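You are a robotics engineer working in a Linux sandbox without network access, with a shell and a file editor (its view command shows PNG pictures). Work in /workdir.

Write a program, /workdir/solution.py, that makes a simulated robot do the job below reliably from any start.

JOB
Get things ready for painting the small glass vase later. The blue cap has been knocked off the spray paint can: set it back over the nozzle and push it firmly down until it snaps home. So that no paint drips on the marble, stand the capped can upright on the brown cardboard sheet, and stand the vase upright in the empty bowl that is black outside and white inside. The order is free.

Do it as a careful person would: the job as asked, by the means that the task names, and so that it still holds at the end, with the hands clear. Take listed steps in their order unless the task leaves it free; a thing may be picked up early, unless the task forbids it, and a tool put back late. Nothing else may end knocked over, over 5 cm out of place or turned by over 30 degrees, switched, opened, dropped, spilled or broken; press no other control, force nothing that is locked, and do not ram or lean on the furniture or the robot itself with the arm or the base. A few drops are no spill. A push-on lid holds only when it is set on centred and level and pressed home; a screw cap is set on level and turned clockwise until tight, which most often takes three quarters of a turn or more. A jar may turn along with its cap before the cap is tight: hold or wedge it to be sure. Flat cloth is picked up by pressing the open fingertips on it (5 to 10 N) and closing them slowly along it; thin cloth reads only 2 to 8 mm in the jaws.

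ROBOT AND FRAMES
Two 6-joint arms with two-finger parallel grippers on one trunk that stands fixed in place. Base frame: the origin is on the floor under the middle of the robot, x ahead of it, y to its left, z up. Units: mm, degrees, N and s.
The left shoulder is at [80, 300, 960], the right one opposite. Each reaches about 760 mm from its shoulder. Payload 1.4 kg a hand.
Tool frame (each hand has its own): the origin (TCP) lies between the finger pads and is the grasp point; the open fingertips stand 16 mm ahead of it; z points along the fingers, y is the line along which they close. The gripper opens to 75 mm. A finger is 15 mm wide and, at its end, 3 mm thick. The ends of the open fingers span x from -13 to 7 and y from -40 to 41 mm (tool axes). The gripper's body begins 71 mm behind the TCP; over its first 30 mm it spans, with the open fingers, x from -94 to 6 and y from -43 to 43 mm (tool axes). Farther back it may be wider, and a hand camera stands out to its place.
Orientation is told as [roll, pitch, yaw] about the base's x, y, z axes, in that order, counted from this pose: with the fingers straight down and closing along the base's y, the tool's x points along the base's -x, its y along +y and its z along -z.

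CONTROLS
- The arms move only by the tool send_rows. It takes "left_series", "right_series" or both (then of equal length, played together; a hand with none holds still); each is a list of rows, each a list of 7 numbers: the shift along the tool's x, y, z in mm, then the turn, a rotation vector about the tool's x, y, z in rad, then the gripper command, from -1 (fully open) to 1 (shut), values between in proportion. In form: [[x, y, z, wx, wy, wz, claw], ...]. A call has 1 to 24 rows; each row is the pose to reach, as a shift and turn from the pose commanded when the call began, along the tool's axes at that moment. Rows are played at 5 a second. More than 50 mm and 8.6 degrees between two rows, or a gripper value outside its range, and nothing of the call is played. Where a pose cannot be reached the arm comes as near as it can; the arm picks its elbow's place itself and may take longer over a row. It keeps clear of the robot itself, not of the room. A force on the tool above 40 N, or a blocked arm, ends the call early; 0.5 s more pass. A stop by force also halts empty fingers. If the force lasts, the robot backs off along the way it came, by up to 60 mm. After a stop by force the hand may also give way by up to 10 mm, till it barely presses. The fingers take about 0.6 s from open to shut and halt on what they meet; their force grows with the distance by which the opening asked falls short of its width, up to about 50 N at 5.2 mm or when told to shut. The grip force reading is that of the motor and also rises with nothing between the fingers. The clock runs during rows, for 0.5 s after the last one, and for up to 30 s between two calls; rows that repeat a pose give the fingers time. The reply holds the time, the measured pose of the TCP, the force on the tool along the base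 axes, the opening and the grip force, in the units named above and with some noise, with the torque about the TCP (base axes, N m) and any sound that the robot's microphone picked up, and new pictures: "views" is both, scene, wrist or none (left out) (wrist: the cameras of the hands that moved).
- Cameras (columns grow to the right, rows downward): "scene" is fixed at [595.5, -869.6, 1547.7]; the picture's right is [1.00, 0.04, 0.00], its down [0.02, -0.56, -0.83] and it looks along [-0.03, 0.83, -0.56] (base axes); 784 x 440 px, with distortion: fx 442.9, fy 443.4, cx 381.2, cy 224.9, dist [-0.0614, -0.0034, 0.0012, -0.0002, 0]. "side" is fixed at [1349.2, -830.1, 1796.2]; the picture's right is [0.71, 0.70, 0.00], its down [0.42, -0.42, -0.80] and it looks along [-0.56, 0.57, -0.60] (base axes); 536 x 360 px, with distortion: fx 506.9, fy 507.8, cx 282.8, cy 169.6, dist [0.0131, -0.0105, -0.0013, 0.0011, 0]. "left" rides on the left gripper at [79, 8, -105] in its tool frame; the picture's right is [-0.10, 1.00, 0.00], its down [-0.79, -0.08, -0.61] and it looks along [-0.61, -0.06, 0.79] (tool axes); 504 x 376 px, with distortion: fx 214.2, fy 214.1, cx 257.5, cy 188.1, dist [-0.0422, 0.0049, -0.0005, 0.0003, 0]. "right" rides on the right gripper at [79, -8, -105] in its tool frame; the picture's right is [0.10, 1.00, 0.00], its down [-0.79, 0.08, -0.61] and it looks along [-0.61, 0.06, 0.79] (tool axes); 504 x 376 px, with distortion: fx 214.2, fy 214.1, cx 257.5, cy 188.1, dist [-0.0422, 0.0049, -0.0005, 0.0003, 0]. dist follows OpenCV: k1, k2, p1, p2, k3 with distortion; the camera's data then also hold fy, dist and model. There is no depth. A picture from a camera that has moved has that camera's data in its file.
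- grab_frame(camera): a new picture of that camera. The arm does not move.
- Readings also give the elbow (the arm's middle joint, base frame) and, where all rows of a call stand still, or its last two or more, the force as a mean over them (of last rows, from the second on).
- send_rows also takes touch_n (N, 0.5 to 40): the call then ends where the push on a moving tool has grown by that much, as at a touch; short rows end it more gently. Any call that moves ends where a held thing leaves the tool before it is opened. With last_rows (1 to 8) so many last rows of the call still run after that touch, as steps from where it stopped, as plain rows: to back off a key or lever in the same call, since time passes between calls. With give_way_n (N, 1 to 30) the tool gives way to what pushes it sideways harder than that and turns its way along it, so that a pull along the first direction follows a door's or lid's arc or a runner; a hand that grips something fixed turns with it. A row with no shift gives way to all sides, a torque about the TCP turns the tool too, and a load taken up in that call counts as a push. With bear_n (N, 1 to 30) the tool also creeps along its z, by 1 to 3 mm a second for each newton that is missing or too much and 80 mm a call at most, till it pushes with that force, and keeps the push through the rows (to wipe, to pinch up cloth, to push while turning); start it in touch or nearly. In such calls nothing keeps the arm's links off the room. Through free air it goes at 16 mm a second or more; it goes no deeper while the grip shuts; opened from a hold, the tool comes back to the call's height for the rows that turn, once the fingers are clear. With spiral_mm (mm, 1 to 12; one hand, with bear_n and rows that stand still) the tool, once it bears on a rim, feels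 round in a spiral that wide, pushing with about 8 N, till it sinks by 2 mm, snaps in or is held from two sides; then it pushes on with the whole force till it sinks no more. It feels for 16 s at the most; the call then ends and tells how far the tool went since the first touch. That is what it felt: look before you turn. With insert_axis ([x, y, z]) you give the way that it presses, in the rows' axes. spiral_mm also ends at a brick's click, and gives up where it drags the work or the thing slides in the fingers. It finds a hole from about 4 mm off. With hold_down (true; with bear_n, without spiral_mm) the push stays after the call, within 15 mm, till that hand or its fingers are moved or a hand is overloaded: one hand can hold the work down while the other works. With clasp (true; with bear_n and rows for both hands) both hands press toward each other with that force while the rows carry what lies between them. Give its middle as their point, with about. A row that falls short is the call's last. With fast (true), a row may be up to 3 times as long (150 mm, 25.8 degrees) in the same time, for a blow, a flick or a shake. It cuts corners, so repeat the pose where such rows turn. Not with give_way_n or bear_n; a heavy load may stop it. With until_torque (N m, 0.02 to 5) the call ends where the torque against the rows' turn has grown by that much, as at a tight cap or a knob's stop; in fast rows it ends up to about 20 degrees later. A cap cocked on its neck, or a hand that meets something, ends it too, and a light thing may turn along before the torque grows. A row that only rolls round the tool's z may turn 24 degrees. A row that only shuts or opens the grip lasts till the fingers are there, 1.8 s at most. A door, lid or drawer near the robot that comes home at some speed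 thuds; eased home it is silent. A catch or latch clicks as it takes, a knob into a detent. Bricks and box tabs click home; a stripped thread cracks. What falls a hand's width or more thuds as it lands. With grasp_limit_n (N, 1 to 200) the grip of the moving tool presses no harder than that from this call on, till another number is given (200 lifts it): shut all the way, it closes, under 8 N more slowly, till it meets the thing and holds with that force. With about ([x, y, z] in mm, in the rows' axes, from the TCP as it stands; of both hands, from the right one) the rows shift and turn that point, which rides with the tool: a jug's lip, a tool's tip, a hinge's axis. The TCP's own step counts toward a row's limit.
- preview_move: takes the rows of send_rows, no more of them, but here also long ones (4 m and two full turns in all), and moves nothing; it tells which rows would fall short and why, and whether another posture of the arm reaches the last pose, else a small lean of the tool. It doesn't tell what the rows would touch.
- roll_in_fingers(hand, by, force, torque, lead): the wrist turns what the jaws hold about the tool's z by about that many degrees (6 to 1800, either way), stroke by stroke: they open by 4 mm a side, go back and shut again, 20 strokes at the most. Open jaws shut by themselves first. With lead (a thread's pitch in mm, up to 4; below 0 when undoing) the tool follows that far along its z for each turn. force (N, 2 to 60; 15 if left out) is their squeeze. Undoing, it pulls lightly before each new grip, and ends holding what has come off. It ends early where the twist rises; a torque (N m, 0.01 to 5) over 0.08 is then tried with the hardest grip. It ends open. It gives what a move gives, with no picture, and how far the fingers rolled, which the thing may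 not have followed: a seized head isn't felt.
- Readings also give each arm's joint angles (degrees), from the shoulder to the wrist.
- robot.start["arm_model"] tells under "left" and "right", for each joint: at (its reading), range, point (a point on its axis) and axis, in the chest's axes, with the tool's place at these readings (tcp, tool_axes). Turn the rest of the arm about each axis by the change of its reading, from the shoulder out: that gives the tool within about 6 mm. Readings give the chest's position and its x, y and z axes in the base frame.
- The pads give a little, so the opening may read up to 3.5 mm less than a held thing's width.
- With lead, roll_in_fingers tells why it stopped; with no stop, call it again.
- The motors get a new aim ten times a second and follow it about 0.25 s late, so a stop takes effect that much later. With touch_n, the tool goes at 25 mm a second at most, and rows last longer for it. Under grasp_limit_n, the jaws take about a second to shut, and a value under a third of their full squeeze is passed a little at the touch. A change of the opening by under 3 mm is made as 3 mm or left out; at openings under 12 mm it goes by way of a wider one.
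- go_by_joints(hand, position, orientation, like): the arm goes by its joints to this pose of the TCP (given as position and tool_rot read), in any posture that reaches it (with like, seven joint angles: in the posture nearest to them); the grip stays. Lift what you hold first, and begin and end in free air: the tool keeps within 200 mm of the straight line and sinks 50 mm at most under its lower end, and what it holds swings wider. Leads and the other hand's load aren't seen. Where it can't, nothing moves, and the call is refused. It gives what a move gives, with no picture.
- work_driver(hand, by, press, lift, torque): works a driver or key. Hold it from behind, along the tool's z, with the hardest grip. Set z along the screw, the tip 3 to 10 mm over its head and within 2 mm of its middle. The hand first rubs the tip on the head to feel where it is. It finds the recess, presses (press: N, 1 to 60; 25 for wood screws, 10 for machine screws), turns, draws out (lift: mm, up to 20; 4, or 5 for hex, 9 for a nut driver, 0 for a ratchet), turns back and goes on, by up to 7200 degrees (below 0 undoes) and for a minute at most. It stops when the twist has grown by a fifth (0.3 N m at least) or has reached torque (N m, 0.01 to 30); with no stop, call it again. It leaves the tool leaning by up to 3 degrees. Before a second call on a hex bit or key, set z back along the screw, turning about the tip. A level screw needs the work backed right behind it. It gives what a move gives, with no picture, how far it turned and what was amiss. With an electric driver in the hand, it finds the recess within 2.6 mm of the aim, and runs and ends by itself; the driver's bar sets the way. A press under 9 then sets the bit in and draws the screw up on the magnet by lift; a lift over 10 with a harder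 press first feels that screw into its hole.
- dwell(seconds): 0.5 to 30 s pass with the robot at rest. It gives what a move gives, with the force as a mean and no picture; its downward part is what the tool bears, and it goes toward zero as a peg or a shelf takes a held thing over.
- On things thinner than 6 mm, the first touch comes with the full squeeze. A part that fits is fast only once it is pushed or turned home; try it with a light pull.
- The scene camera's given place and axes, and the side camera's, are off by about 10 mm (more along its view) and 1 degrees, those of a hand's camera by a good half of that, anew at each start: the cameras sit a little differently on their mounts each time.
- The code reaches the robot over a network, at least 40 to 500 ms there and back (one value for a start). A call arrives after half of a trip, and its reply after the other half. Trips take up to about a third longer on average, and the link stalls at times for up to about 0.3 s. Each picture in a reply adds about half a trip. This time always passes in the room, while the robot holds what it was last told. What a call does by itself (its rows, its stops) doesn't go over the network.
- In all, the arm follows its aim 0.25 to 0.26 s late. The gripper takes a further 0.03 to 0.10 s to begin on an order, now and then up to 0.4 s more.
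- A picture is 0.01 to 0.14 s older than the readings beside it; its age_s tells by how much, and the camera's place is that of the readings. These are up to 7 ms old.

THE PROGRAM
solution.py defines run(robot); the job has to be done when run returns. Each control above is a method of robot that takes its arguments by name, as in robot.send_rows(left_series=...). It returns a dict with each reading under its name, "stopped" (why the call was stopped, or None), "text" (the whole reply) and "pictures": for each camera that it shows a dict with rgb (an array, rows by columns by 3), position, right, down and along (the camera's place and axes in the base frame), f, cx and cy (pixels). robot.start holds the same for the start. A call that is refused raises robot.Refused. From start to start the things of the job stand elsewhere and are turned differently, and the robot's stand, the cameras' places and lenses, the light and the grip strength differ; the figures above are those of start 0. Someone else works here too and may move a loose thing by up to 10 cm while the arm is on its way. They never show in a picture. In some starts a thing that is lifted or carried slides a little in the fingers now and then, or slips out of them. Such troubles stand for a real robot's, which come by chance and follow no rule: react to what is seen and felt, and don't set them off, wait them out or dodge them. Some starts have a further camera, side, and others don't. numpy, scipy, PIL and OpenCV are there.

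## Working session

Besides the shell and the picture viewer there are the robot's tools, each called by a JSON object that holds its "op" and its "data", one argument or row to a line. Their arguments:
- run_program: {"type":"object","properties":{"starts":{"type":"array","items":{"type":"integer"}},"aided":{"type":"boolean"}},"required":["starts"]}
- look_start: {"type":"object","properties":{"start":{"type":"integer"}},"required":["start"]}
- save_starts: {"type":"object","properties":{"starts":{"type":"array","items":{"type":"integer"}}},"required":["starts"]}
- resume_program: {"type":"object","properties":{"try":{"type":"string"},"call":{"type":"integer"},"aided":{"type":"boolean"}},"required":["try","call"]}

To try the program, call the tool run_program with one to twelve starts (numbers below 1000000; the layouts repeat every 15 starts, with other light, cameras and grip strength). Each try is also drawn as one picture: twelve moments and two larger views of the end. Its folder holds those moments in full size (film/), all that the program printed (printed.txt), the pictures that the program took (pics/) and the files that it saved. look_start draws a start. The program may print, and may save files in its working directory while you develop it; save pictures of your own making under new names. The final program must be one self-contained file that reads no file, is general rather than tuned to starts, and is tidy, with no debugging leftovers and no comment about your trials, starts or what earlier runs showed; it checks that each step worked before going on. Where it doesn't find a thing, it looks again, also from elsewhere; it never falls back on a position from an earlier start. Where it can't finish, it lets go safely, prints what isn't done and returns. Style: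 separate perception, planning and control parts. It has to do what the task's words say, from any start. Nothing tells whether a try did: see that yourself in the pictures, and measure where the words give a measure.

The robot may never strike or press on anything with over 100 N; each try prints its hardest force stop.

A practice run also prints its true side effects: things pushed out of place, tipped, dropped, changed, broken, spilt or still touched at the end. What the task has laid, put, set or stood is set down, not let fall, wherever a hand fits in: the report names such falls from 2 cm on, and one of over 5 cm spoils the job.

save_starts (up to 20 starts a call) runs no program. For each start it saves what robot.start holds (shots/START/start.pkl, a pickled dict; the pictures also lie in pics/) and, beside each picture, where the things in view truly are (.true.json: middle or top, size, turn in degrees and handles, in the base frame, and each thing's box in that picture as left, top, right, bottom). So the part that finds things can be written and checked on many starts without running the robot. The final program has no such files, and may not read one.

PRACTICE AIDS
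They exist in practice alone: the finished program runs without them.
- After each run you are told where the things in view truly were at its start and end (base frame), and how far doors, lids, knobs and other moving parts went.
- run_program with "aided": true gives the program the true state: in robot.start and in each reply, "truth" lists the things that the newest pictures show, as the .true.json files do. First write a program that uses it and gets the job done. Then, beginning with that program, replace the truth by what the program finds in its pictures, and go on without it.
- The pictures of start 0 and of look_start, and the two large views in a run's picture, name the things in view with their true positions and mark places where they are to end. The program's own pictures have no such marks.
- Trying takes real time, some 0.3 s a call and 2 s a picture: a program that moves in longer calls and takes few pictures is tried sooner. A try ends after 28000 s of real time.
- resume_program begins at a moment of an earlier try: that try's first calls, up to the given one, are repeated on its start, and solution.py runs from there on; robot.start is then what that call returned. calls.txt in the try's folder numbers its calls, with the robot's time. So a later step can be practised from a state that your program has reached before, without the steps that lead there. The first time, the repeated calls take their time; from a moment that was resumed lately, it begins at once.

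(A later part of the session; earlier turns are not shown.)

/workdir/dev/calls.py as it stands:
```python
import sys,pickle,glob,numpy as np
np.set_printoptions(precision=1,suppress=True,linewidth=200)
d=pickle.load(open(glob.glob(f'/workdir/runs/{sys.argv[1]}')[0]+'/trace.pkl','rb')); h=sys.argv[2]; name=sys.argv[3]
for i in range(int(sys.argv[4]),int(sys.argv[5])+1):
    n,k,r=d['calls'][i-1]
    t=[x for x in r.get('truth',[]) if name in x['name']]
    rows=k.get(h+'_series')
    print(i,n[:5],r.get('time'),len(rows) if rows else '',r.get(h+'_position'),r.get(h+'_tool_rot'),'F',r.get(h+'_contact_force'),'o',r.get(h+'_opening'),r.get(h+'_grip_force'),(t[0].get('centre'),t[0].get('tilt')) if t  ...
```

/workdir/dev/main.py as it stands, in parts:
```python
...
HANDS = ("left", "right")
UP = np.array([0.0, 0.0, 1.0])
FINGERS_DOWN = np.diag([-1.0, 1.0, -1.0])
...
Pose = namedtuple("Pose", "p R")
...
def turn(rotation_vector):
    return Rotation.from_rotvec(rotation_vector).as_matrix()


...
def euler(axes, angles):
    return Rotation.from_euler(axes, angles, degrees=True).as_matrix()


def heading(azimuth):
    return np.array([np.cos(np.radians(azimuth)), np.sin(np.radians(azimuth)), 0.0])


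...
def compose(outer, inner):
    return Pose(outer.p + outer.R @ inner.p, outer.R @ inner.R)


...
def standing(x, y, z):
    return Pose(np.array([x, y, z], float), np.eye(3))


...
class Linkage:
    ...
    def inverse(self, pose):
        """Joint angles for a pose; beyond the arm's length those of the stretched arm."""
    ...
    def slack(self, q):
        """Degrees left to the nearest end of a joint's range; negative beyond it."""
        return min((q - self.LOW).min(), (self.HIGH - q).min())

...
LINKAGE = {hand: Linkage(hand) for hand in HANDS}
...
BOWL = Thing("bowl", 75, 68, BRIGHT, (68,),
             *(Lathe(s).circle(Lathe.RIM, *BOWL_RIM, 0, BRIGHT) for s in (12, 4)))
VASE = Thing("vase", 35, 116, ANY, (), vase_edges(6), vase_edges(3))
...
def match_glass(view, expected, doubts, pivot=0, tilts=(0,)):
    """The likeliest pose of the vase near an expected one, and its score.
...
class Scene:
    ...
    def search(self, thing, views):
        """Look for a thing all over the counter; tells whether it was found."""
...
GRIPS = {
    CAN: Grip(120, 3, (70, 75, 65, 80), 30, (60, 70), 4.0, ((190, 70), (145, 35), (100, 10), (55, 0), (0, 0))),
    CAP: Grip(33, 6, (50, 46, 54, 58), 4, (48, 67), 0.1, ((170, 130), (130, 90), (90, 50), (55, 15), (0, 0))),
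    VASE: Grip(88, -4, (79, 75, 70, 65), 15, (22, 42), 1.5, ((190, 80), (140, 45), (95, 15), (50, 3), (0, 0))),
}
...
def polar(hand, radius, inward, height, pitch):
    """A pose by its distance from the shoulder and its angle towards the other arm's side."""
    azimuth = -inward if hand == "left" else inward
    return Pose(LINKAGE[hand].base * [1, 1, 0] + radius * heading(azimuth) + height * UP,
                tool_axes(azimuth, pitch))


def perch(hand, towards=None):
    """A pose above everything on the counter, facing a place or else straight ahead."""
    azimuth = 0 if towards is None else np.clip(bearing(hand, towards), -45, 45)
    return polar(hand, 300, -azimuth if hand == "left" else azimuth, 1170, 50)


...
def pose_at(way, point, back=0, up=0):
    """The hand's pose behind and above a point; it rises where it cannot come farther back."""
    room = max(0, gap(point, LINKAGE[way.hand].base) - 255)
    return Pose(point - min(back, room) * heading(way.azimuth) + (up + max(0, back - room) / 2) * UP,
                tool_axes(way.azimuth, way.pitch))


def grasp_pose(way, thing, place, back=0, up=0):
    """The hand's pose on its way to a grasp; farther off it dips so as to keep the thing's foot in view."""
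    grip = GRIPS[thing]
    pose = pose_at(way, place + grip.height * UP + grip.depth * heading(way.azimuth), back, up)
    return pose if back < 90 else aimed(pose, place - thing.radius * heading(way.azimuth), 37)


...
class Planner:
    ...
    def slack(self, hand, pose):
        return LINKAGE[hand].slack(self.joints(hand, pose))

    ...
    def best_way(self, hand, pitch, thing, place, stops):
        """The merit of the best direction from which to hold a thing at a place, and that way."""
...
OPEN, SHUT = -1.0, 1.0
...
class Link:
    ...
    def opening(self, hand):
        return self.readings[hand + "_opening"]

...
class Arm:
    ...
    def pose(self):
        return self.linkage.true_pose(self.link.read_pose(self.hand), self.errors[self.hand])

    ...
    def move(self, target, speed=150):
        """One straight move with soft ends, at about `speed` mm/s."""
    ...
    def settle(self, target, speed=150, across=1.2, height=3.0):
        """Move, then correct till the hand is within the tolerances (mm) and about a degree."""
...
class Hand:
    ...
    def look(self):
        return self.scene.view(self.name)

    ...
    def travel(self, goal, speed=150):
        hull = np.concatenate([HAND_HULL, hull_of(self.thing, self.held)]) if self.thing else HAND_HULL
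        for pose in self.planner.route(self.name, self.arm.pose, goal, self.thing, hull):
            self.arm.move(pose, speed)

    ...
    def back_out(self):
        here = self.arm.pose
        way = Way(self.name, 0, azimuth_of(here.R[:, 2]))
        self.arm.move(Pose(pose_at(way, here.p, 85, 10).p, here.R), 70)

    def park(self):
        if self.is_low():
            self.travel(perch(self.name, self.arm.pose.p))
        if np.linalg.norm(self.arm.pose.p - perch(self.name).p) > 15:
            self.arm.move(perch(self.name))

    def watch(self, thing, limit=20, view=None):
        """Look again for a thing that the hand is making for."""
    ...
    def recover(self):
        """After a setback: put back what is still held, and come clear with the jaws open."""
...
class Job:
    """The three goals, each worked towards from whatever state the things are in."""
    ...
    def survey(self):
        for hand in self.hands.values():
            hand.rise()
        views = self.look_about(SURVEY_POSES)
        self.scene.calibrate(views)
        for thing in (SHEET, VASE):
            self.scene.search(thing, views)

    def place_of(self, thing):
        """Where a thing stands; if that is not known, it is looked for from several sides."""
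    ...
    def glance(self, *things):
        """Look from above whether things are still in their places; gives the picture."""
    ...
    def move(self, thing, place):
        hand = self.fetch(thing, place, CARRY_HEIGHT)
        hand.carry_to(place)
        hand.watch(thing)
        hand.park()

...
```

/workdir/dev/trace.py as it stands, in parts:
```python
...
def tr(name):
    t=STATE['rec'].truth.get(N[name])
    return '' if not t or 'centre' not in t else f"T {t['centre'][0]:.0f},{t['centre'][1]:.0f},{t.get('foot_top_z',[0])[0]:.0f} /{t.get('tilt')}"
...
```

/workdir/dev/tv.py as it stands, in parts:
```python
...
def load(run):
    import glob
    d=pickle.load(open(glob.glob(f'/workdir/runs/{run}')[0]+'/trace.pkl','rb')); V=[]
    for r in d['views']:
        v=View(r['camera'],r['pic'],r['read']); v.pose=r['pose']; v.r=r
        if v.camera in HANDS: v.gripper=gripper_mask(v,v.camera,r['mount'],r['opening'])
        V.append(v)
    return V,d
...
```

```bash
cd /workdir/dev; cat > r1.py <<'E'
import sys; sys.path.insert(0,'/workdir/dev')
from main import *
import pickle
np.set_printoptions(precision=1,suppress=True,linewidth=200)
st=pickle.load(open('/workdir/shots/0/start.pkl','rb'))
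print([ (j['range']) for j in st['arm_model']['right']['joints']] if isinstance(st['arm_model']['right'],dict) and 'joints' in st['arm_model']['right'] else st['arm_model']['right'])
L=LINKAGE['right']
print('overlook: min pitch with slack>3')
for z in (1130,1150,1170,1200):
    print(z,[(r,next((p for p in range(10,70) if L.slack(L.inverse(polar('right',r,0,z,p)))>3),None)) for r in (200,230,260,300,340)])
print('reach at p79')
for q3 in(28,30,33):
  print(q3,[(up,max(r for r in range(500,800) if L.inverse(polar('right',r,0,910+8+88+up,79))[2]>q3)+4) for up in (0,20,40,60,80)])
E
python3 r1.py | cut -c1-900; cat x6.py | head -40
```

```text
{'at': [-0.12, 26.73, 0.0, 93.37, 59.86, 89.62, -0.29], 'range': [[-148.0, 173.0], [-88.0, 118.0], [0.0, 0.0], [2.0, 175.0], [-88.0, 88.0], [2.0, 178.0], [-118.0, 118.0]], 'point': [[60.0, -300.0, -40.9], [80.0, -300.0, 0.0], [80.0, -300.0, 0.0], [198.7, -300.3, 235.8], [440.8, -300.8, 164.8], [480.3, -300.9, 90.8], [440.9, -300.6, 55.5]], 'axis': [[0.0, 0.0, 1.0], [0.0021, 1.0, 0.0], [0.0, 0.0, 0.0], [0.0021, 1.0, 0.0], [0.0021, 1.0, 0.0], [-1.0, 0.0021, -0.0007], [0.0007, 0.0066, -1.0]], 'slides': [False, False, False, False, False, False, False], 'tcp': [397.0, -299.8, -75.5], 'tool_axes': [[-1.0, -0.0029, -0.0007], [-0.0029, 1.0, 0.0066], [0.0007, 0.0066, -1.0]]}
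overlook: min pitch with slack>3
1130 [(200, 30), (230, 28), (260, 26), (300, 26), (340, 27)]
1150 [(200, 34), (230, 32), (260, 31), (300, 30), (340, 31)]
1170 [(200, 39), (230, 36), (260, 35), (300, 34), (340, 35)]
1200 [(200, 45), (230, 43), (260, 41), (300, 40), (340, 41)]
reach at p79
28 [(0, 745), (20, 739), (40, 732), (60, 725), (80, 716)]
30 [(0, 744), (20, 738), (40, 731), (60, 723), (80, 715)]
33 [(0, 742), (20, 736), (40, 729), (60, 721), (80, 712)]
import sys; sys.path.insert(0,'/workdir/dev')
from rec import *
def run(robot):
    e=Exp(robot)
    try: go(e)
    finally: e.dump()
def go(e):
    e.survey(); h='right'; a=e.arms[h]
    for th,z0 in((30,940),(52,945),(60,958),(70,975),(80,995)):
        P=lambda z:Pose(np.array([600,-345,z],float),tool_axes(0,th))
        a.move(P(z0+40)); a.settle(P(z0+5)); out=[]
        for k in range(7):
            a.move(P(z0-5*k),20); p=a.pose; out.append((round(p.p[2],1),round(np.degrees(np.arccos(-p.R[2,2])),1)))
        print(th,np.array(out).T); a.move(P(z0+40))
        if th==70: e.view('scene'); e.view('side')
    def at(T,H,th,back=0,up=0):
        p=e.places[T]; az=az_of(h,p); return Pose(p+(H+up)*UP-back*heading(az),tool_axes(az,th))
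    D=lambda b,u:at('cap',32,45,b,u)
    a.move(polar(h,300,0,1170,50)); a.move(polar(h,300,30,1170,50)); a.move(D(150,150)); e.find(h,CAP)
    for back,up in((90,50),(50,12),(-6,0)):
        a.settle(D(back,up),80); e.find(h,CAP)
    for lim,claw in((2,1),(4,1),(6,1),(8,1),(200,1-2*64/75),(200,1-2*61/75)):
        a.grip(claw,10,grasp_limit_n=lim); v=e.view(h); f=fit_pose(v,CAP.fine,standing(*e.places['cap']),5,4,UP*25)
        print(lim,round(claw,2),a.opening,e.link.readings[h+'_grip_force'],round(f.support,2),f.pose.p-e.places['cap']); a.grip(OPEN)
    a.move(D(90,50))
```

```bash
cd /workdir/dev; cat > x7.py <<'E'
import sys; sys.path.insert(0,'/workdir/dev')
import trace as T
import importlib.util
spec=importlib.util.spec_from_file_location('tw','/workdir/dev/trace.py'); T=importlib.util.module_from_spec(spec); spec.loader.exec_module(T)
M=T.M
from main import *
def go(robot):
    job=M.Job(robot); job.survey(); sc=job.scene
    job.glance(BOWL); print('bowl',sc.poses[BOWL].p,T.tr('bowl'))
    hand=job.hands['left']; a=hand.arm
    for tries in range(2):
      try:
        way=job.planner.best_way('left',79,VASE,sc.poses[VASE].p,GRIPS[VASE].run_in)[1]
        grip=GRIPS[VASE]; poses=sc.poses
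        a.move(perch('left',poses[VASE].p)); hand.travel(grasp_pose(way,VASE,poses[VASE].p,*grip.run_in[0])); hand.watch(VASE,30)
        for stop in grip.run_in[1:]:
            (a.settle if stop[0]<80 else a.move)(grasp_pose(way,VASE,poses[VASE].p,*stop),70); hand.watch(VASE)
        break
      except Setback as e:
        print(e); hand.recover(); job.place_of(VASE)
    p=poses[VASE].p.copy(); print('vase',p,T.tr('vase'))
    for H,ds in ((88,(2,-2,-5,-8,-11,-14,-17,-20)),(84,(2,-2,-5,-8,-11)),(92,(-2,-5,-8,-11))):
        out=[]
        for d in ds:
            a.settle(pose_at(way,p+H*UP+d*heading(way.azimuth)),30,across=0.8,height=1.2)
            a.grip(SHUT,8); o=job.link.opening('left'); rel=a.pose.p-p
            v=hand.look(); m,s=match_glass(v,standing(*p),(6,2,4))
            out.append(f'({rel@heading(way.azimuth):.1f},{rel[2]:.0f}) o={o} see {(a.pose.p-m.p)@heading(way.azimuth):.1f},{(a.pose.p-m.p)[2]:.0f} s{s:.2f} {T.tr("vase")}')
            a.grip(-0.4)
            if o<25: break
        print('\n'.join(out))
    a.grip(OPEN); hand.back_out(); hand.park()
M.run=go
run=T.run
E
sed -i '/^import trace as T/d' x7.py; cp x7.py ../solution.py
```

```text
(no output)
```

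{"op": "run_program", "data": {
  "starts": [1,7,8],
  "aided": true
}}

```text
start 1: the program ran to its end; ended at 318 s after 192 calls; force stops 0; side effects: none; picture: runs/018_start1/film.png
truly, at the start (base frame, mm): spray paint can middle [493.0, -118.0, 998.0], turned 122.0 degrees; spray card top [645.0, -345.0, 913.0], turned 0.0 degrees; bud vase middle [488.0, 81.0, 968.0], turned -139.0 degrees; cereal bowl middle [696.0, 52.0, 944.0], turned 177.0 degrees; scrap cardboard sheet middle [645.0, -345.0, 912.0], turned 0.0 degrees; spray button middle [493.0, -118.0, 1096.0], slid to -0.0 (shut 0.0, open 3.0); lid middle [570.0, -20.0, 933.0], turned -90.0 degrees; top tool unit drawer middle [699.0, -567.0, 771.0], slid to 0.0 (shut 0.0, open 475.0); left pot cupboard door middle [502.0, 381.0, 484.0], turned to 0.0 degrees (shut 0.0, open 108.0); potting scoop middle [600.0, -700.0, 931.0], turned 0.0 degrees
truly, at the end (base frame, mm): spray paint can middle [493.0, -118.0, 998.0], turned 122.0 degrees; spray card top [645.0, -345.0, 913.0], turned 0.0 degrees; bud vase middle [483.0, 80.0, 968.0], turned -129.0 degrees; cereal bowl middle [696.0, 52.0, 944.0], turned 177.0 degrees; spray button middle [493.0, -118.0, 1096.0], slid to -0.0 (shut 0.0, open 3.0); scrap cardboard sheet middle [645.0, -345.0, 912.0], turned 0.0 degrees; lid middle [570.0, -20.0, 933.0], turned -90.0 degrees
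truly, parts that move: spray button slides from 0 (shut) to 3 (open) mm: -0 at the start, -0 to -0 on the way, -0 at the end; top tool unit drawer slides from 0 (shut) to 475 (open) mm: 0 at the start, 0 to 0 on the way, 0 at the end; left pot cupboard door turns from 0 (shut) to 108 (open) degrees: 0 at the start, 0 to 0 on the way, 0 at the end
bowl [693.8  49.3 909.5] T 696,52,910 /0
vase [492.8  80.5 912.9] T 488,81,910 /0
(2.5,89) o=38.2 see 0.7,89 s0.53 T 488,80,910 /1
(-2.0,88) o=35.6 see -3.7,88 s0.56 T 487,80,910 /1
(-5.1,88) o=35.1 see -6.8,88 s0.57 T 487,80,910 /0
(-8.9,86) o=29.9 see -10.6,86 s0.58 T 487,80,910 /0
(-11.3,88) o=29.6 see -12.9,88 s0.61 T 487,81,910 /0
(-14.3,87) o=29.9 see -15.9,87 s0.61 T 487,80,910 /0
(-17.7,89) o=28.9 see -19.4,89 s0.60 T 487,80,910 /1
(-20.6,87) o=27.3 see -22.3,87 s0.63 T 487,80,910 /1
(0.5,81) o=33.5 see -1.2,81 s0.60 T 488,81,910 /1
(-3.7,80) o=34.6 see -3.8,80 s0.55 T 487,81,910 /0
(-4.9,83) o=31.7 see -5.0,83 s0.59 T 487,81,910 /0
(-8.0,85) o=29.6 see -8.1,85 s0.61 T 487,80,910 /0
(-9.9,86) o=29.6 see -9.9,86 s0.59 T 487,81,910 /0
(-1.4,92) o=38.2 see -1.4,92 s0.55 T 487,80,910 /0
(-5.7,89) o=35.1 see -6.0,89 s0.56 T 487,81,910 /1
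(-7.9,92) o=29.1 see -11.0,92 s0.61 T 488,79,908 /3
(-11.6,92) o=29.1 see -11.7,92 s0.60 T 485,79,909 /3

start 7: the program ran to its end; ended at 314 s after 197 calls; force stops 0; side effects: none; picture: runs/018_start7/film.png
truly, at the start (base frame, mm): spray paint can middle [558.0, -64.0, 998.0], turned 59.0 degrees; spray card top [713.0, -317.0, 913.0], turned -178.0 degrees; bud vase middle [534.0, 220.0, 968.0], turned -135.0 degrees; cereal bowl middle [711.0, 260.0, 944.0], turned 36.0 degrees; scrap cardboard sheet middle [713.0, -317.0, 912.0], turned -178.0 degrees; spray button middle [558.0, -64.0, 1096.0], slid to -0.0 (shut 0.0, open 3.0); lid middle [620.0, 30.0, 933.0], turned -90.0 degrees; potting scoop middle [650.0, -650.0, 931.0], turned 0.0 degrees; top tool unit drawer middle [749.0, -517.0, 771.0], slid to 0.0 (shut 0.0, open 475.0)
truly, at the end (base frame, mm): spray paint can middle [558.0, -64.0, 998.0], turned 59.0 degrees; spray card top [713.0, -317.0, 913.0], turned -178.0 degrees; bud vase middle [525.0, 220.0, 968.0], turned -135.0 degrees; cereal bowl middle [711.0, 260.0, 944.0], turned 36.0 degrees; spray button middle [558.0, -64.0, 1096.0], slid to -0.0 (shut 0.0, open 3.0); lid middle [620.0, 30.0, 933.0], turned -90.0 degrees
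truly, parts that move: spray button slides from 0 (shut) to 3 (open) mm: -0 at the start, -0 to -0 on the way, -0 at the end; top tool unit drawer slides from 0 (shut) to 475 (open) mm: 0 at the start, 0 to 0 on the way, 0 at the end
bowl [715.5 255.7 907.2] T 711,260,910 /0
vase [540.6 218.6 912.1] T 534,220,910 /0
(-2.0,79) o=34.8 see -0.5,79 s0.62 T 535,220,910 /1
(-2.5,87) o=37.3 see -1.0,87 s0.61 T 534,220,910 /0
(-6.7,83) o=31.7 see -6.7,83 s0.64 T 534,219,909 /2
(-8.0,88) o=35.0 see -7.7,86 s0.50 T 533,216,908 /4
(-11.3,88) o=29.6 see -9.5,88 s0.60 T 533,218,908 /3
(-14.8,86) o=29.6 see -10.0,86 s0.64 T 530,221,909 /2
(-18.4,86) o=29.6 see -10.4,86 s0.65 T 528,221,909 /1
(-20.7,87) o=29.6 see -14.3,87 s0.60 T 528,220,910 /0
(3.2,87) o=37.0 see 11.3,87 s0.63 T 528,220,910 /1
(-3.6,81) o=36.9 see 2.8,81 s0.59 T 528,220,910 /0
(-5.7,84) o=37.1 see 0.8,84 s0.60 T 528,220,910 /1
(-8.7,82) o=35.5 see -3.8,82 s0.59 T 528,221,909 /1
(-11.2,84) o=31.0 see -6.3,84 s0.61 T 528,220,908 /3
(-2.8,91) o=37.4 see 5.2,91 s0.58 T 525,220,910 /0
(-5.4,90) o=37.6 see 2.7,90 s0.56 T 525,220,910 /0
(-9.1,90) o=38.0 see 0.6,90 s0.61 T 525,220,910 /0
(-12.6,88) o=37.7 see -2.8,88 s0.62 T 525,220,910 /0

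start 8: the program ran to its end; ended at 413 s after 253 calls; force stops 0; side effects: none; picture: runs/018_start8/film.png
truly, at the start (base frame, mm): spray paint can middle [550.0, -112.0, 998.0], turned 153.0 degrees; spray card top [648.0, -348.0, 913.0], turned 178.0 degrees; bud vase middle [596.0, 207.0, 968.0], turned 88.0 degrees; cereal bowl middle [751.0, 143.0, 944.0], turned 123.0 degrees; scrap cardboard sheet middle [648.0, -348.0, 912.0], turned 178.0 degrees; spray button middle [550.0, -112.0, 1096.0], slid to -0.0 (shut 0.0, open 3.0); lid middle [620.0, -20.0, 933.0], turned -90.0 degrees; left pot cupboard door middle [552.0, 381.0, 484.0], turned to 0.0 degrees (shut 0.0, open 108.0)
truly, at the end (base frame, mm): spray paint can middle [550.0, -112.0, 998.0], turned 153.0 degrees; spray card top [648.0, -348.0, 913.0], turned 178.0 degrees; bud vase middle [645.0, 239.0, 968.0], turned 89.0 degrees; cereal bowl middle [751.0, 143.0, 944.0], turned 123.0 degrees; spray button middle [550.0, -112.0, 1096.0], slid to -0.0 (shut 0.0, open 3.0); scrap cardboard sheet middle [648.0, -348.0, 912.0], turned 178.0 degrees; lid middle [620.0, -20.0, 933.0], turned -90.0 degrees
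truly, parts that move: spray button slides from 0 (shut) to 3 (open) mm: -0 at the start, -0 to -0 on the way, -0 at the end; left pot cupboard door turns from 0 (shut) to 108 (open) degrees: 0 at the start, 0 to 0 on the way, 0 at the end
bowl [753.9 140.1 909.3] T 751,143,910 /0
the vase is not where it was
vase [656.8 238.8 914.6] T 650,236,910 /0
(4.6,94) o=38.0 see 4.5,94 s0.61 T 650,237,909 /1
(0.6,94) o=38.5 see 0.7,94 s0.64 T 650,237,910 /1
(-2.8,93) o=38.6 see -1.2,95 s0.64 T 650,236,910 /0
(-7.5,89) o=35.1 see -7.7,89 s0.62 T 651,238,909 /1
(-9.5,91) o=35.2 see -9.6,91 s0.61 T 650,239,910 /1
(-14.0,89) o=29.6 see -12.3,89 s0.64 T 650,237,910 /0
(-15.9,91) o=29.6 see -14.1,91 s0.67 T 650,237,910 /0
(-20.4,86) o=29.0 see -18.8,86 s0.67 T 650,237,910 /0
(3.3,87) o=38.1 see 3.3,87 s0.67 T 649,237,910 /1
(-0.8,86) o=36.7 see 0.8,86 s0.64 T 650,238,910 /2
(-5.6,83) o=31.9 see -5.6,83 s0.66 T 649,237,909 /2
(-8.4,84) o=30.3 see -7.0,84 s0.68 T 648,236,909 /2
(-11.0,85) o=29.8 see -9.3,85 s0.66 T 647,238,909 /2
(-0.7,95) o=38.4 see 4.1,97 s0.65 T 645,238,910 /0
(-6.2,89) o=38.0 see -1.4,89 s0.65 T 645,238,910 /1
(-9.5,89) o=36.8 see -4.6,89 s0.62 T 645,238,910 /1
(-10.2,94) o=38.5 see -5.4,94 s0.60 T 645,238,910 /1
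```

```bash
cd /workdir/dev; python3 calls.py 018_start7 left vase 52 84 | cut -c1-170
```

```text
52 grab_ None  None None F None o None None ([534.0, 220.0, 968.0], 0) 
53 send_ 102.9 3 [551.2, 219.4, 987.7] [3.3, -76.1, -13.3] F [-1.2, 0.8, 1.6] o 75.0 0.0 ([534.0, 220.0, 968.0], 0) 
54 send_ 103.9 1 [547.6, 222.1, 978.0] [2.6, -74.5, -12.5] F [-2.6, -0.6, 0.6] o 75.0 0.1 ([534.0, 220.0, 968.0], 0) 
55 send_ 104.8 1 [550.3, 218.9, 983.7] [3.3, -75.6, -13.3] F [-3.0, 0.7, -1.9] o 75.0 0.1 ([534.0, 220.0, 968.0], 0) 
56 send_ 105.9 1 [547.5, 221.9, 979.1] [2.9, -74.7, -12.7] F [1.5, -1.3, -3.1] o 75.0 0.2 ([534.0, 220.0, 968.0], 0) 
57 send_ 107.0 1 [550.9, 218.5, 986.3] [2.6, -75.9, -13.0] F [1.2, 0.4, -0.6] o 75.0 0.1 ([534.0, 220.0, 968.0], 0) 
58 send_ 107.8 1 [548.4, 221.2, 980.9] [3.2, -74.9, -12.9] F [3.7, 0.0, 0.0] o 75.0 0.0 ([534.0, 220.0, 968.0], 0) 
59 send_ 112.9 8 [545.6, 222.8, 974.8] [3.3, -73.8, -13.1] F [-1.4, 0.0, -0.8] o 34.8 10.4 ([535.0, 220.0, 968.0], 1) 
60 dwell 114.1  [545.6, 222.8, 974.8] [3.3, -73.8, -13.1] F [0.0, 0.1, 0.0] o 34.8 9.6 ([535.0, 220.0, 968.0], 1) 
61 grab_ None  None None F None o None None ([535.0, 220.0, 968.0], 1) 
62 send_ 117.1 8 [547.0, 222.7, 977.5] [3.5, -74.5, -13.3] F [1.5, -1.3, -0.1] o 52.8 0.0 ([534.0, 220.0, 968.0], 0) 
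63 send_ 118.5 3 [545.0, 219.9, 983.7] [2.9, -75.5, -13.1] F [3.3, 0.0, -1.0] o 52.8 0.0 ([534.0, 220.0, 968.0], 0) 
64 send_ 119.3 1 [545.7, 222.8, 982.9] [3.4, -75.3, -13.2] F [-4.3, 0.7, 0.5] o 52.8 0.1 ([534.0, 220.0, 968.0], 0) 
65 send_ 120.2 1 [546.9, 219.6, 986.7] [3.0, -76.2, -13.2] F [-1.4, -0.1, -1.9] o 52.8 0.1 ([534.0, 220.0, 968.0], 0) 
66 send_ 121.1 1 [545.3, 222.2, 982.6] [2.9, -75.2, -12.7] F [0.6, -1.0, 0.7] o 52.8 0.1 ([534.0, 220.0, 968.0], 0) 
67 send_ 122.0 1 [546.0, 219.6, 985.0] [2.7, -75.8, -13.0] F [-3.2, 1.5, -0.6] o 52.8 0.1 ([534.0, 220.0, 968.0], 0) 
68 send_ 122.9 1 [545.5, 222.3, 982.5] [3.2, -75.2, -12.9] F [-0.8, 0.7, 2.4] o 52.8 0.2 ([534.0, 220.0, 968.0], 0) 
69 send_ 126.2 8 [545.3, 222.5, 982.0] [3.4, -75.0, -13.1] F [-3.2, -0.2, 0.1] o 37.3 7.3 ([534.0, 220.0, 968.0], 0) 
70 dwell 127.3  [545.3, 222.5, 982.0] [3.4, -75.0, -13.1] F [-3.2, 0.6, 0.1] o 37.3 7.2 ([534.0, 220.0, 968.0], 0) 
71 grab_ None  None None F None o None None ([534.0, 220.0, 968.0], 0) 
72 send_ 130.3 8 [545.3, 222.1, 982.0] [3.4, -75.0, -13.1] F [-2.0, 0.4, 0.0] o 52.3 0.0 ([534.0, 220.0, 968.0], 0) 
73 send_ 131.2 1 [542.9, 220.4, 981.3] [3.1, -75.5, -13.3] F [3.9, -0.9, -0.6] o 52.3 0.0 ([534.0, 220.0, 968.0], 0) 
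74 send_ 132.0 1 [542.7, 222.2, 981.9] [2.3, -75.0, -12.2] F [-1.3, -0.8, -3.6] o 52.3 0.0 ([534.0, 220.0, 968.0], 0) 
75 send_ 133.0 1 [543.1, 220.4, 983.8] [3.5, -75.5, -13.7] F [3.9, -0.1, -0.4] o 52.3 0.1 ([534.0, 220.0, 968.0], 0) 
76 send_ 133.8 1 [541.1, 223.2, 979.1] [2.8, -74.7, -12.6] F [3.1, -1.0, 0.3] o 52.3 0.0 ([534.0, 220.0, 968.0], 0) 
77 send_ 134.7 1 [543.2, 220.3, 985.2] [3.1, -75.8, -13.2] F [0.0, 1.1, -3.4] o 52.3 0.1 ([534.0, 220.0, 968.0], 0) 
78 send_ 135.7 1 [541.6, 222.1, 980.8] [2.4, -74.7, -12.5] F [1.3, -1.0, -0.6] o 52.3 0.1 ([534.0, 220.0, 968.0], 0) 
79 send_ 139.3 8 [540.9, 222.8, 978.9] [2.9, -74.3, -12.9] F [-1.3, -0.5, 0.8] o 31.7 5.8 ([534.0, 219.0, 969.0], 2) 
80 dwell 140.5  [540.9, 222.8, 978.9] [2.9, -74.3, -12.9] F [-1.6, -0.6, 0.2] o 31.7 6.5 ([534.0, 219.0, 969.0], 2) 
81 grab_ None  None None F None o None None ([534.0, 219.0, 969.0], 2) 
82 send_ 143.5 8 [540.9, 223.1, 978.9] [2.9, -74.3, -12.9] F [-0.6, -0.9, 0.2] o 52.7 0.0 ([532.0, 219.0, 968.0], 0) 
83 send_ 144.3 1 [538.7, 221.1, 983.8] [2.7, -75.5, -13.0] F [3.7, 0.5, -1.3] o 52.7 0.1 ([532.0, 219.0, 968.0], 0) 
84 send_ 145.2 1 [539.6, 222.3, 983.9] [3.3, -75.2, -13.1] F [-6.1, 0.7, 0.0] o 52.7 0.0 ([532.0, 219.0, 968.0], 0) 
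```

```bash
cd /workdir/dev; cat > f1.py <<'E'
import sys,pickle,glob; sys.path.insert(0,'/workdir/dev')
from main import *
np.set_printoptions(precision=2,suppress=True,linewidth=200)
def rp(r,h): return Pose(np.array(r[h+'_position'],float),euler('xyz',r[h+'_tool_rot'])@FINGERS_DOWN)
def data(run,h):
    s=int(run.split('start')[1]); st=pickle.load(open(f'/workdir/shots/{s}/start.pkl','rb'))
    d=pickle.load(open(f'/workdir/runs/{run}/trace.pkl','rb')); L=LINKAGE[h]
    cmd=rp(st,h); q=L.inverse(cmd); out=[]; 
    for i,(n,k,r) in enumerate(d['calls']):
        if n=='send_rows' and h+'_series' in k:
            rows=k[h+'_series']; w=np.array(rows[-1]); cmd=compose(cmd,Pose(w[:3],turn(w[3:6])))
            if r['stopped'] or 'out of reach' in r['text']: break
            q1=L.inverse(rp(r,h)); nxt=d['calls'][i+1] if i+1<len(d['calls']) else None
            q2=L.inverse(rp(nxt[2],h)) if nxt and (nxt[0]=='dwell' or 'grasp_limit_n' in nxt[1]) else None
            if rows[-1][6]==-1 and 'grasp_limit_n' not in k: out.append((i,len(rows),q1-q,L.inverse(cmd)-q1,None if q2 is None else q2-q1))
            q=q1 if q2 is None else q2
    return out
if __name__=='__main__':
  for run in sorted(x.split('/')[-1] for x in glob.glob('/workdir/runs/01[78]_*')):
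    for h in HANDS:
        D=data(run,h)
        if len(D)<12: continue
        dq=np.array([x[2] for x in D]); e=np.array([x[3] for x in D]); n=np.array([x[1] for x in D])
        f=[];b=[];sd=[]
        for j in range(6):
            m=(abs(dq[:,j])>0.4)
            A=np.c_[np.sign(dq[m,j]),np.ones(m.sum())]; c=np.linalg.lstsq(A,e[m,j],rcond=None)[0]; f.append(c[0]); b.append(c[1]); sd.append((e[m,j]-A@c).std())
        late=np.array([x[4] for x in D if x[4] is not None])
        print(run,h[0],len(D),'f',np.array(f),'b',np.array(b),'sd',np.array(sd),'late',abs(late).mean(0)[1:4])
E
python3 f1.py
```

```text
017_start0 l 21 f [0.22 0.21 0.28 0.41 0.08 0.01] b [-0.07  0.1  -0.05 -0.13 -0.09 -0.02] sd [0.22 0.29 0.34 0.21 0.13 0.11] late [0.01 0.02 0.02]
017_start0 r 47 f [0.04 0.34 0.44 0.39 0.14 0.21] b [ 0.05  0.31 -0.24  0.08 -0.06  0.05] sd [0.2  0.38 0.45 0.33 0.16 0.23] late [0.02 0.05 0.12]
017_start1 l 22 f [ 0.31  0.3   0.44  0.47 -0.13 -0.  ] b [-0.07  0.03 -0.06 -0.08 -0.03  0.08] sd [0.29 0.38 0.39 0.4  0.27 0.24] late [0.04 0.05 0.03]
017_start1 r 35 f [ 0.1   0.4   0.49  0.41 -0.01  0.12] b [ 0.07  0.03 -0.07 -0.09  0.12  0.02] sd [0.28 0.31 0.4  0.38 0.23 0.2 ] late [0.05 0.09 0.09]
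017_start11 l 22 f [0.06 0.31 0.5  0.46 0.05 0.14] b [-0.04 -0.05 -0.03 -0.03  0.02 -0.07] sd [0.13 0.19 0.21 0.22 0.11 0.23] late [0.03 0.06 0.07]
017_start11 r 30 f [0.29 0.27 0.4  0.47 0.07 0.1 ] b [-0.02  0.23 -0.16  0.1  -0.12 -0.12] sd [0.21 0.18 0.25 0.2  0.27 0.28] late [0.01 0.03 0.03]
017_start5 l 23 f [0.21 0.29 0.41 0.53 0.16 0.15] b [ 0.04  0.11 -0.17  0.01  0.05  0.11] sd [0.14 0.29 0.27 0.25 0.19 0.16] late [0.02 0.05 0.06]
017_start5 r 42 f [0.17 0.36 0.4  0.41 0.14 0.19] b [-0.02  0.04 -0.12 -0.02 -0.   -0.02] sd [0.16 0.27 0.24 0.27 0.24 0.18] late [0.01 0.03 0.02]
017_start7 l 22 f [0.23 0.27 0.33 0.44 0.03 0.06] b [ 0.02 -0.01 -0.15 -0.02  0.   -0.03] sd [0.16 0.25 0.34 0.19 0.14 0.11] late [0.03 0.07 0.05]
017_start7 r 52 f [ 0.14  0.34  0.35  0.38  0.03 -0.04] b [-0.06  0.2  -0.22 -0.04 -0.05 -0.05] sd [0.17 0.31 0.35 0.33 0.09 0.26] late [0.03 0.07 0.07]
017_start8 l 21 f [0.06 0.39 0.27 0.41 0.1  0.05] b [-0.06  0.17 -0.4   0.04  0.06  0.06] sd [0.18 0.28 0.47 0.26 0.09 0.09] late [0.03 0.05 0.05]
017_start8 r 29 f [0.21 0.37 0.47 0.44 0.08 0.1 ] b [-0.02  0.17 -0.28  0.13 -0.09 -0.09] sd [0.16 0.29 0.25 0.26 0.14 0.21] late [0.03 0.05 0.07]
018_start1 l 25 f [0.25 0.27 0.5  0.39 0.01 0.06] b [ 0.03 -0.04  0.05 -0.07 -0.1  -0.02] sd [0.19 0.32 0.29 0.31 0.25 0.12] late [0.02 0.08 0.07]
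018_start7 l 24 f [0.18 0.24 0.28 0.41 0.04 0.06] b [-0.01  0.04 -0.02 -0.13  0.02 -0.03] sd [0.15 0.25 0.26 0.19 0.15 0.1 ] late [0.02 0.08 0.08]
018_start8 l 40 f [0.15 0.29 0.39 0.4  0.12 0.1 ] b [-0.07  0.31 -0.4   0.1  -0.03  0.13] sd [0.1  0.36 0.33 0.24 0.12 0.08] late [0.03 0.06 0.05]
```

```bash
cd /workdir/dev; cat > f2.py <<'E'
import f1
from f1 import *
def data(run,h):
    s=int(run.split('start')[1]); st=pickle.load(open(f'/workdir/shots/{s}/start.pkl','rb'))
    d=pickle.load(open(f'/workdir/runs/{run}/trace.pkl','rb')); L=LINKAGE[h]
    cmd=rp(st,h); q=L.inverse(cmd); out=[]
    for i,(n,k,r) in enumerate(d['calls']):
        if n=='send_rows' and h+'_series' in k:
            c0=L.inverse(cmd); rows=k[h+'_series']; w=np.array(rows[-1]); cmd=compose(cmd,Pose(w[:3],turn(w[3:6])))
            if r['stopped'] or 'out of reach' in r['text']: break
            q1=L.inverse(rp(r,h))
            if 'grasp_limit_n' not in k and len(rows)==1 and rows[-1][6]<0: out.append((L.inverse(cmd)-q,q1-q,L.inverse(cmd)-c0))
        if h+'_position' in r: q=L.inverse(rp(r,h))
    return np.array(out)
for run in('018_start1','018_start7','018_start8'):
    D=data(run,'left'); print(run,len(D))
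    for j in range(6):
        x=D[:,0,j]; y=D[:,1,j]*np.sign(x); x=abs(x); s=''
        for a,b in zip(np.arange(0,1.6,.2),np.arange(.2,1.8,.2)):
            m=(x>=a)&(x<b)
            s+=f' {x[m].mean():.2f}>{y[m].mean():5.2f}±{y[m].std():.2f}({m.sum():2d})' if m.sum()>1 else ' '*20
        print(j,s)
E
python3 f2.py
```

```text
018_start1 65
0  0.12> 0.12±0.12(16) 0.30> 0.22±0.12(26) 0.50> 0.25±0.07(18) 0.66> 0.27±0.10( 5)                                                                                
1  0.12>-0.01±0.03( 9) 0.30> 0.03±0.04(12) 0.54> 0.06±0.08( 7) 0.69> 0.10±0.09(12) 0.87> 0.10±0.07( 7) 1.11> 0.42±0.24( 7) 1.31> 0.65±0.11( 6) 1.47> 0.53±0.17( 5)
2  0.07>-0.01±0.06( 7) 0.29> 0.08±0.09( 9) 0.54> 0.07±0.10( 4) 0.73> 0.24±0.14( 9) 0.89> 0.29±0.20(18) 1.07> 0.63±0.14( 8) 1.30> 0.68±0.28( 5) 1.45> 0.99±0.19( 4)
3  0.12> 0.01±0.13( 2) 0.31> 0.16±0.13( 4)                     0.73> 0.30±0.25( 6) 0.92> 0.71±0.16( 6) 1.09> 0.67±0.32(19) 1.28> 0.83±0.27(16) 1.47> 0.81±0.24( 4)
4  0.10> 0.06±0.12(15) 0.31> 0.24±0.09(17) 0.50> 0.23±0.15(20) 0.66> 0.24±0.19( 9) 0.87> 0.48±0.36( 4)                                                            
5  0.09> 0.05±0.08(27) 0.30> 0.14±0.10(18) 0.47> 0.29±0.12(19)                                                                                                    
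018_start7 69
0  0.11> 0.08±0.08(13) 0.32> 0.21±0.05(26) 0.45> 0.28±0.07(29)                                                                                                    
1  0.10> 0.01±0.04(16) 0.29> 0.02±0.03(13) 0.50> 0.03±0.05( 9) 0.68> 0.10±0.08(14) 0.86> 0.30±0.28( 4) 1.14> 0.43±0.14( 6) 1.28> 0.64±0.13( 7)                    
2  0.05>-0.01±0.03( 5) 0.27> 0.05±0.09( 8) 0.50> 0.13±0.15( 8) 0.70> 0.31±0.17(11) 0.93> 0.46±0.21(13) 1.11> 0.60±0.18(20) 1.32> 1.02±0.00( 2)                    
3  0.18> 0.13±0.02( 2) 0.37> 0.17±0.28( 5)                     0.76> 0.46±0.26( 4) 0.92> 0.54±0.15(11) 1.09> 0.73±0.17(13) 1.29> 0.89±0.22(16) 1.48> 0.95±0.27(12)
4  0.14> 0.10±0.12( 8) 0.33> 0.19±0.10(22) 0.50> 0.32±0.19(27) 0.67> 0.56±0.19(10) 0.85> 0.56±0.13( 2)                                                            
5  0.09> 0.03±0.07(35) 0.29> 0.15±0.09(19) 0.48> 0.32±0.10(14)                                                                                                    
018_start8 82
0  0.10> 0.07±0.13( 8) 0.33> 0.24±0.07(35) 0.45> 0.27±0.05(39)                                                                                                    
1  0.12>-0.04±0.04(10) 0.34> 0.02±0.08(10) 0.46> 0.02±0.03(14) 0.72> 0.07±0.05(17) 0.88> 0.13±0.07(18) 1.11> 0.28±0.13( 7) 1.27> 0.52±0.07( 6)                    
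2  0.11> 0.05±0.09( 6) 0.28> 0.03±0.08( 9) 0.48> 0.22±0.21(16) 0.71> 0.42±0.27(13) 0.92> 0.16±0.16(11) 1.12> 0.41±0.35(13) 1.28> 0.59±0.35(11) 1.58> 0.82±0.45( 2)
3  0.07> 0.04±0.13( 6)                     0.49> 0.39±0.08( 3) 0.71> 0.43±0.41(11) 0.87> 0.60±0.18( 9) 1.08> 0.88±0.27(11) 1.30> 0.80±0.31(17) 1.50> 0.91±0.35(14)
4  0.09> 0.07±0.13(23) 0.28> 0.21±0.10(14) 0.52> 0.32±0.15(27) 0.67> 0.38±0.24(16) 0.85> 0.72±0.01( 2)                                                            
5  0.10> 0.04±0.06(52) 0.29> 0.13±0.08(22) 0.46> 0.22±0.10( 8)                                                                                                    
```

```bash
cd /workdir/dev; cat > f3.py <<'E'
import re,glob,numpy as np
np.set_printoptions(precision=1,suppress=True,linewidth=200)
for f in sorted(glob.glob('/workdir/runs/01[678]_*/trace.txt')):
    L=open(f).read().split('\n'); out=[]
    for i,l in enumerate(L):
        m=re.match(r'\s+fetch (left|right) (.*) \w+ p(\d+) a(-?\d+)',l)
        if m:
            E=[]
            for k in L[i+1:i+9]:
                s=re.search(r'sight .* \[(.*)\] T (-?\d+),(-?\d+),(\d+)',k.split('rival')[0])
                if s:
                    e=np.array(s[1].split(),float)-np.array(s.groups()[1:],float); a=np.radians(int(m[4])); E.append(e[0]*np.cos(a)+e[1]*np.sin(a))
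                elif 'route' not in k: break
            if len(E)==5: out.append(f'{m[1][0]} {m[2][:4]} p{m[3]} {np.array(E)[[0,2,4]]}')
    print(f.split('/')[3],' | '.join(out))
E
python3 f3.py
```

```text
016_start0 
016_start1 
016_start11 
016_start13 
016_start3 
016_start7 
017_start0 r can p80 [1.9 2.6 3.3] | r cap p58 [-0.4  0.7  0.1]
017_start1 r can p70 [-1.9 -0.8 -0.8] | r cap p58 [-2.2 -0.9 -0.7] | l vase p79 [0.5 8.6 6.1]
017_start11 r can p70 [-1.   0.6  0.7] | r cap p50 [-1.3  0.7  1.2] | l vase p70 [-8.  -7.9 -7.9]
017_start5 r can p70 [5.6 6.4 6.2] | r cap p58 [6.7 6.8 6.8] | l vase p79 [10.4  7.7  5.1]
017_start7 r can p70 [4.1 4.5 4.6] | r cap p58 [4.9 5.3 5.6] | r capp p75 [7.3 6.9 6.2] | l vase p79 [6.9 4.3 1.8]
017_start8 r can p70 [0.9 1.6 1.9] | r cap p58 [0.7 1.1 2.4] | l vase p79 [3.8 9.2 6.6]
018_start1 
018_start7 
018_start8 
```

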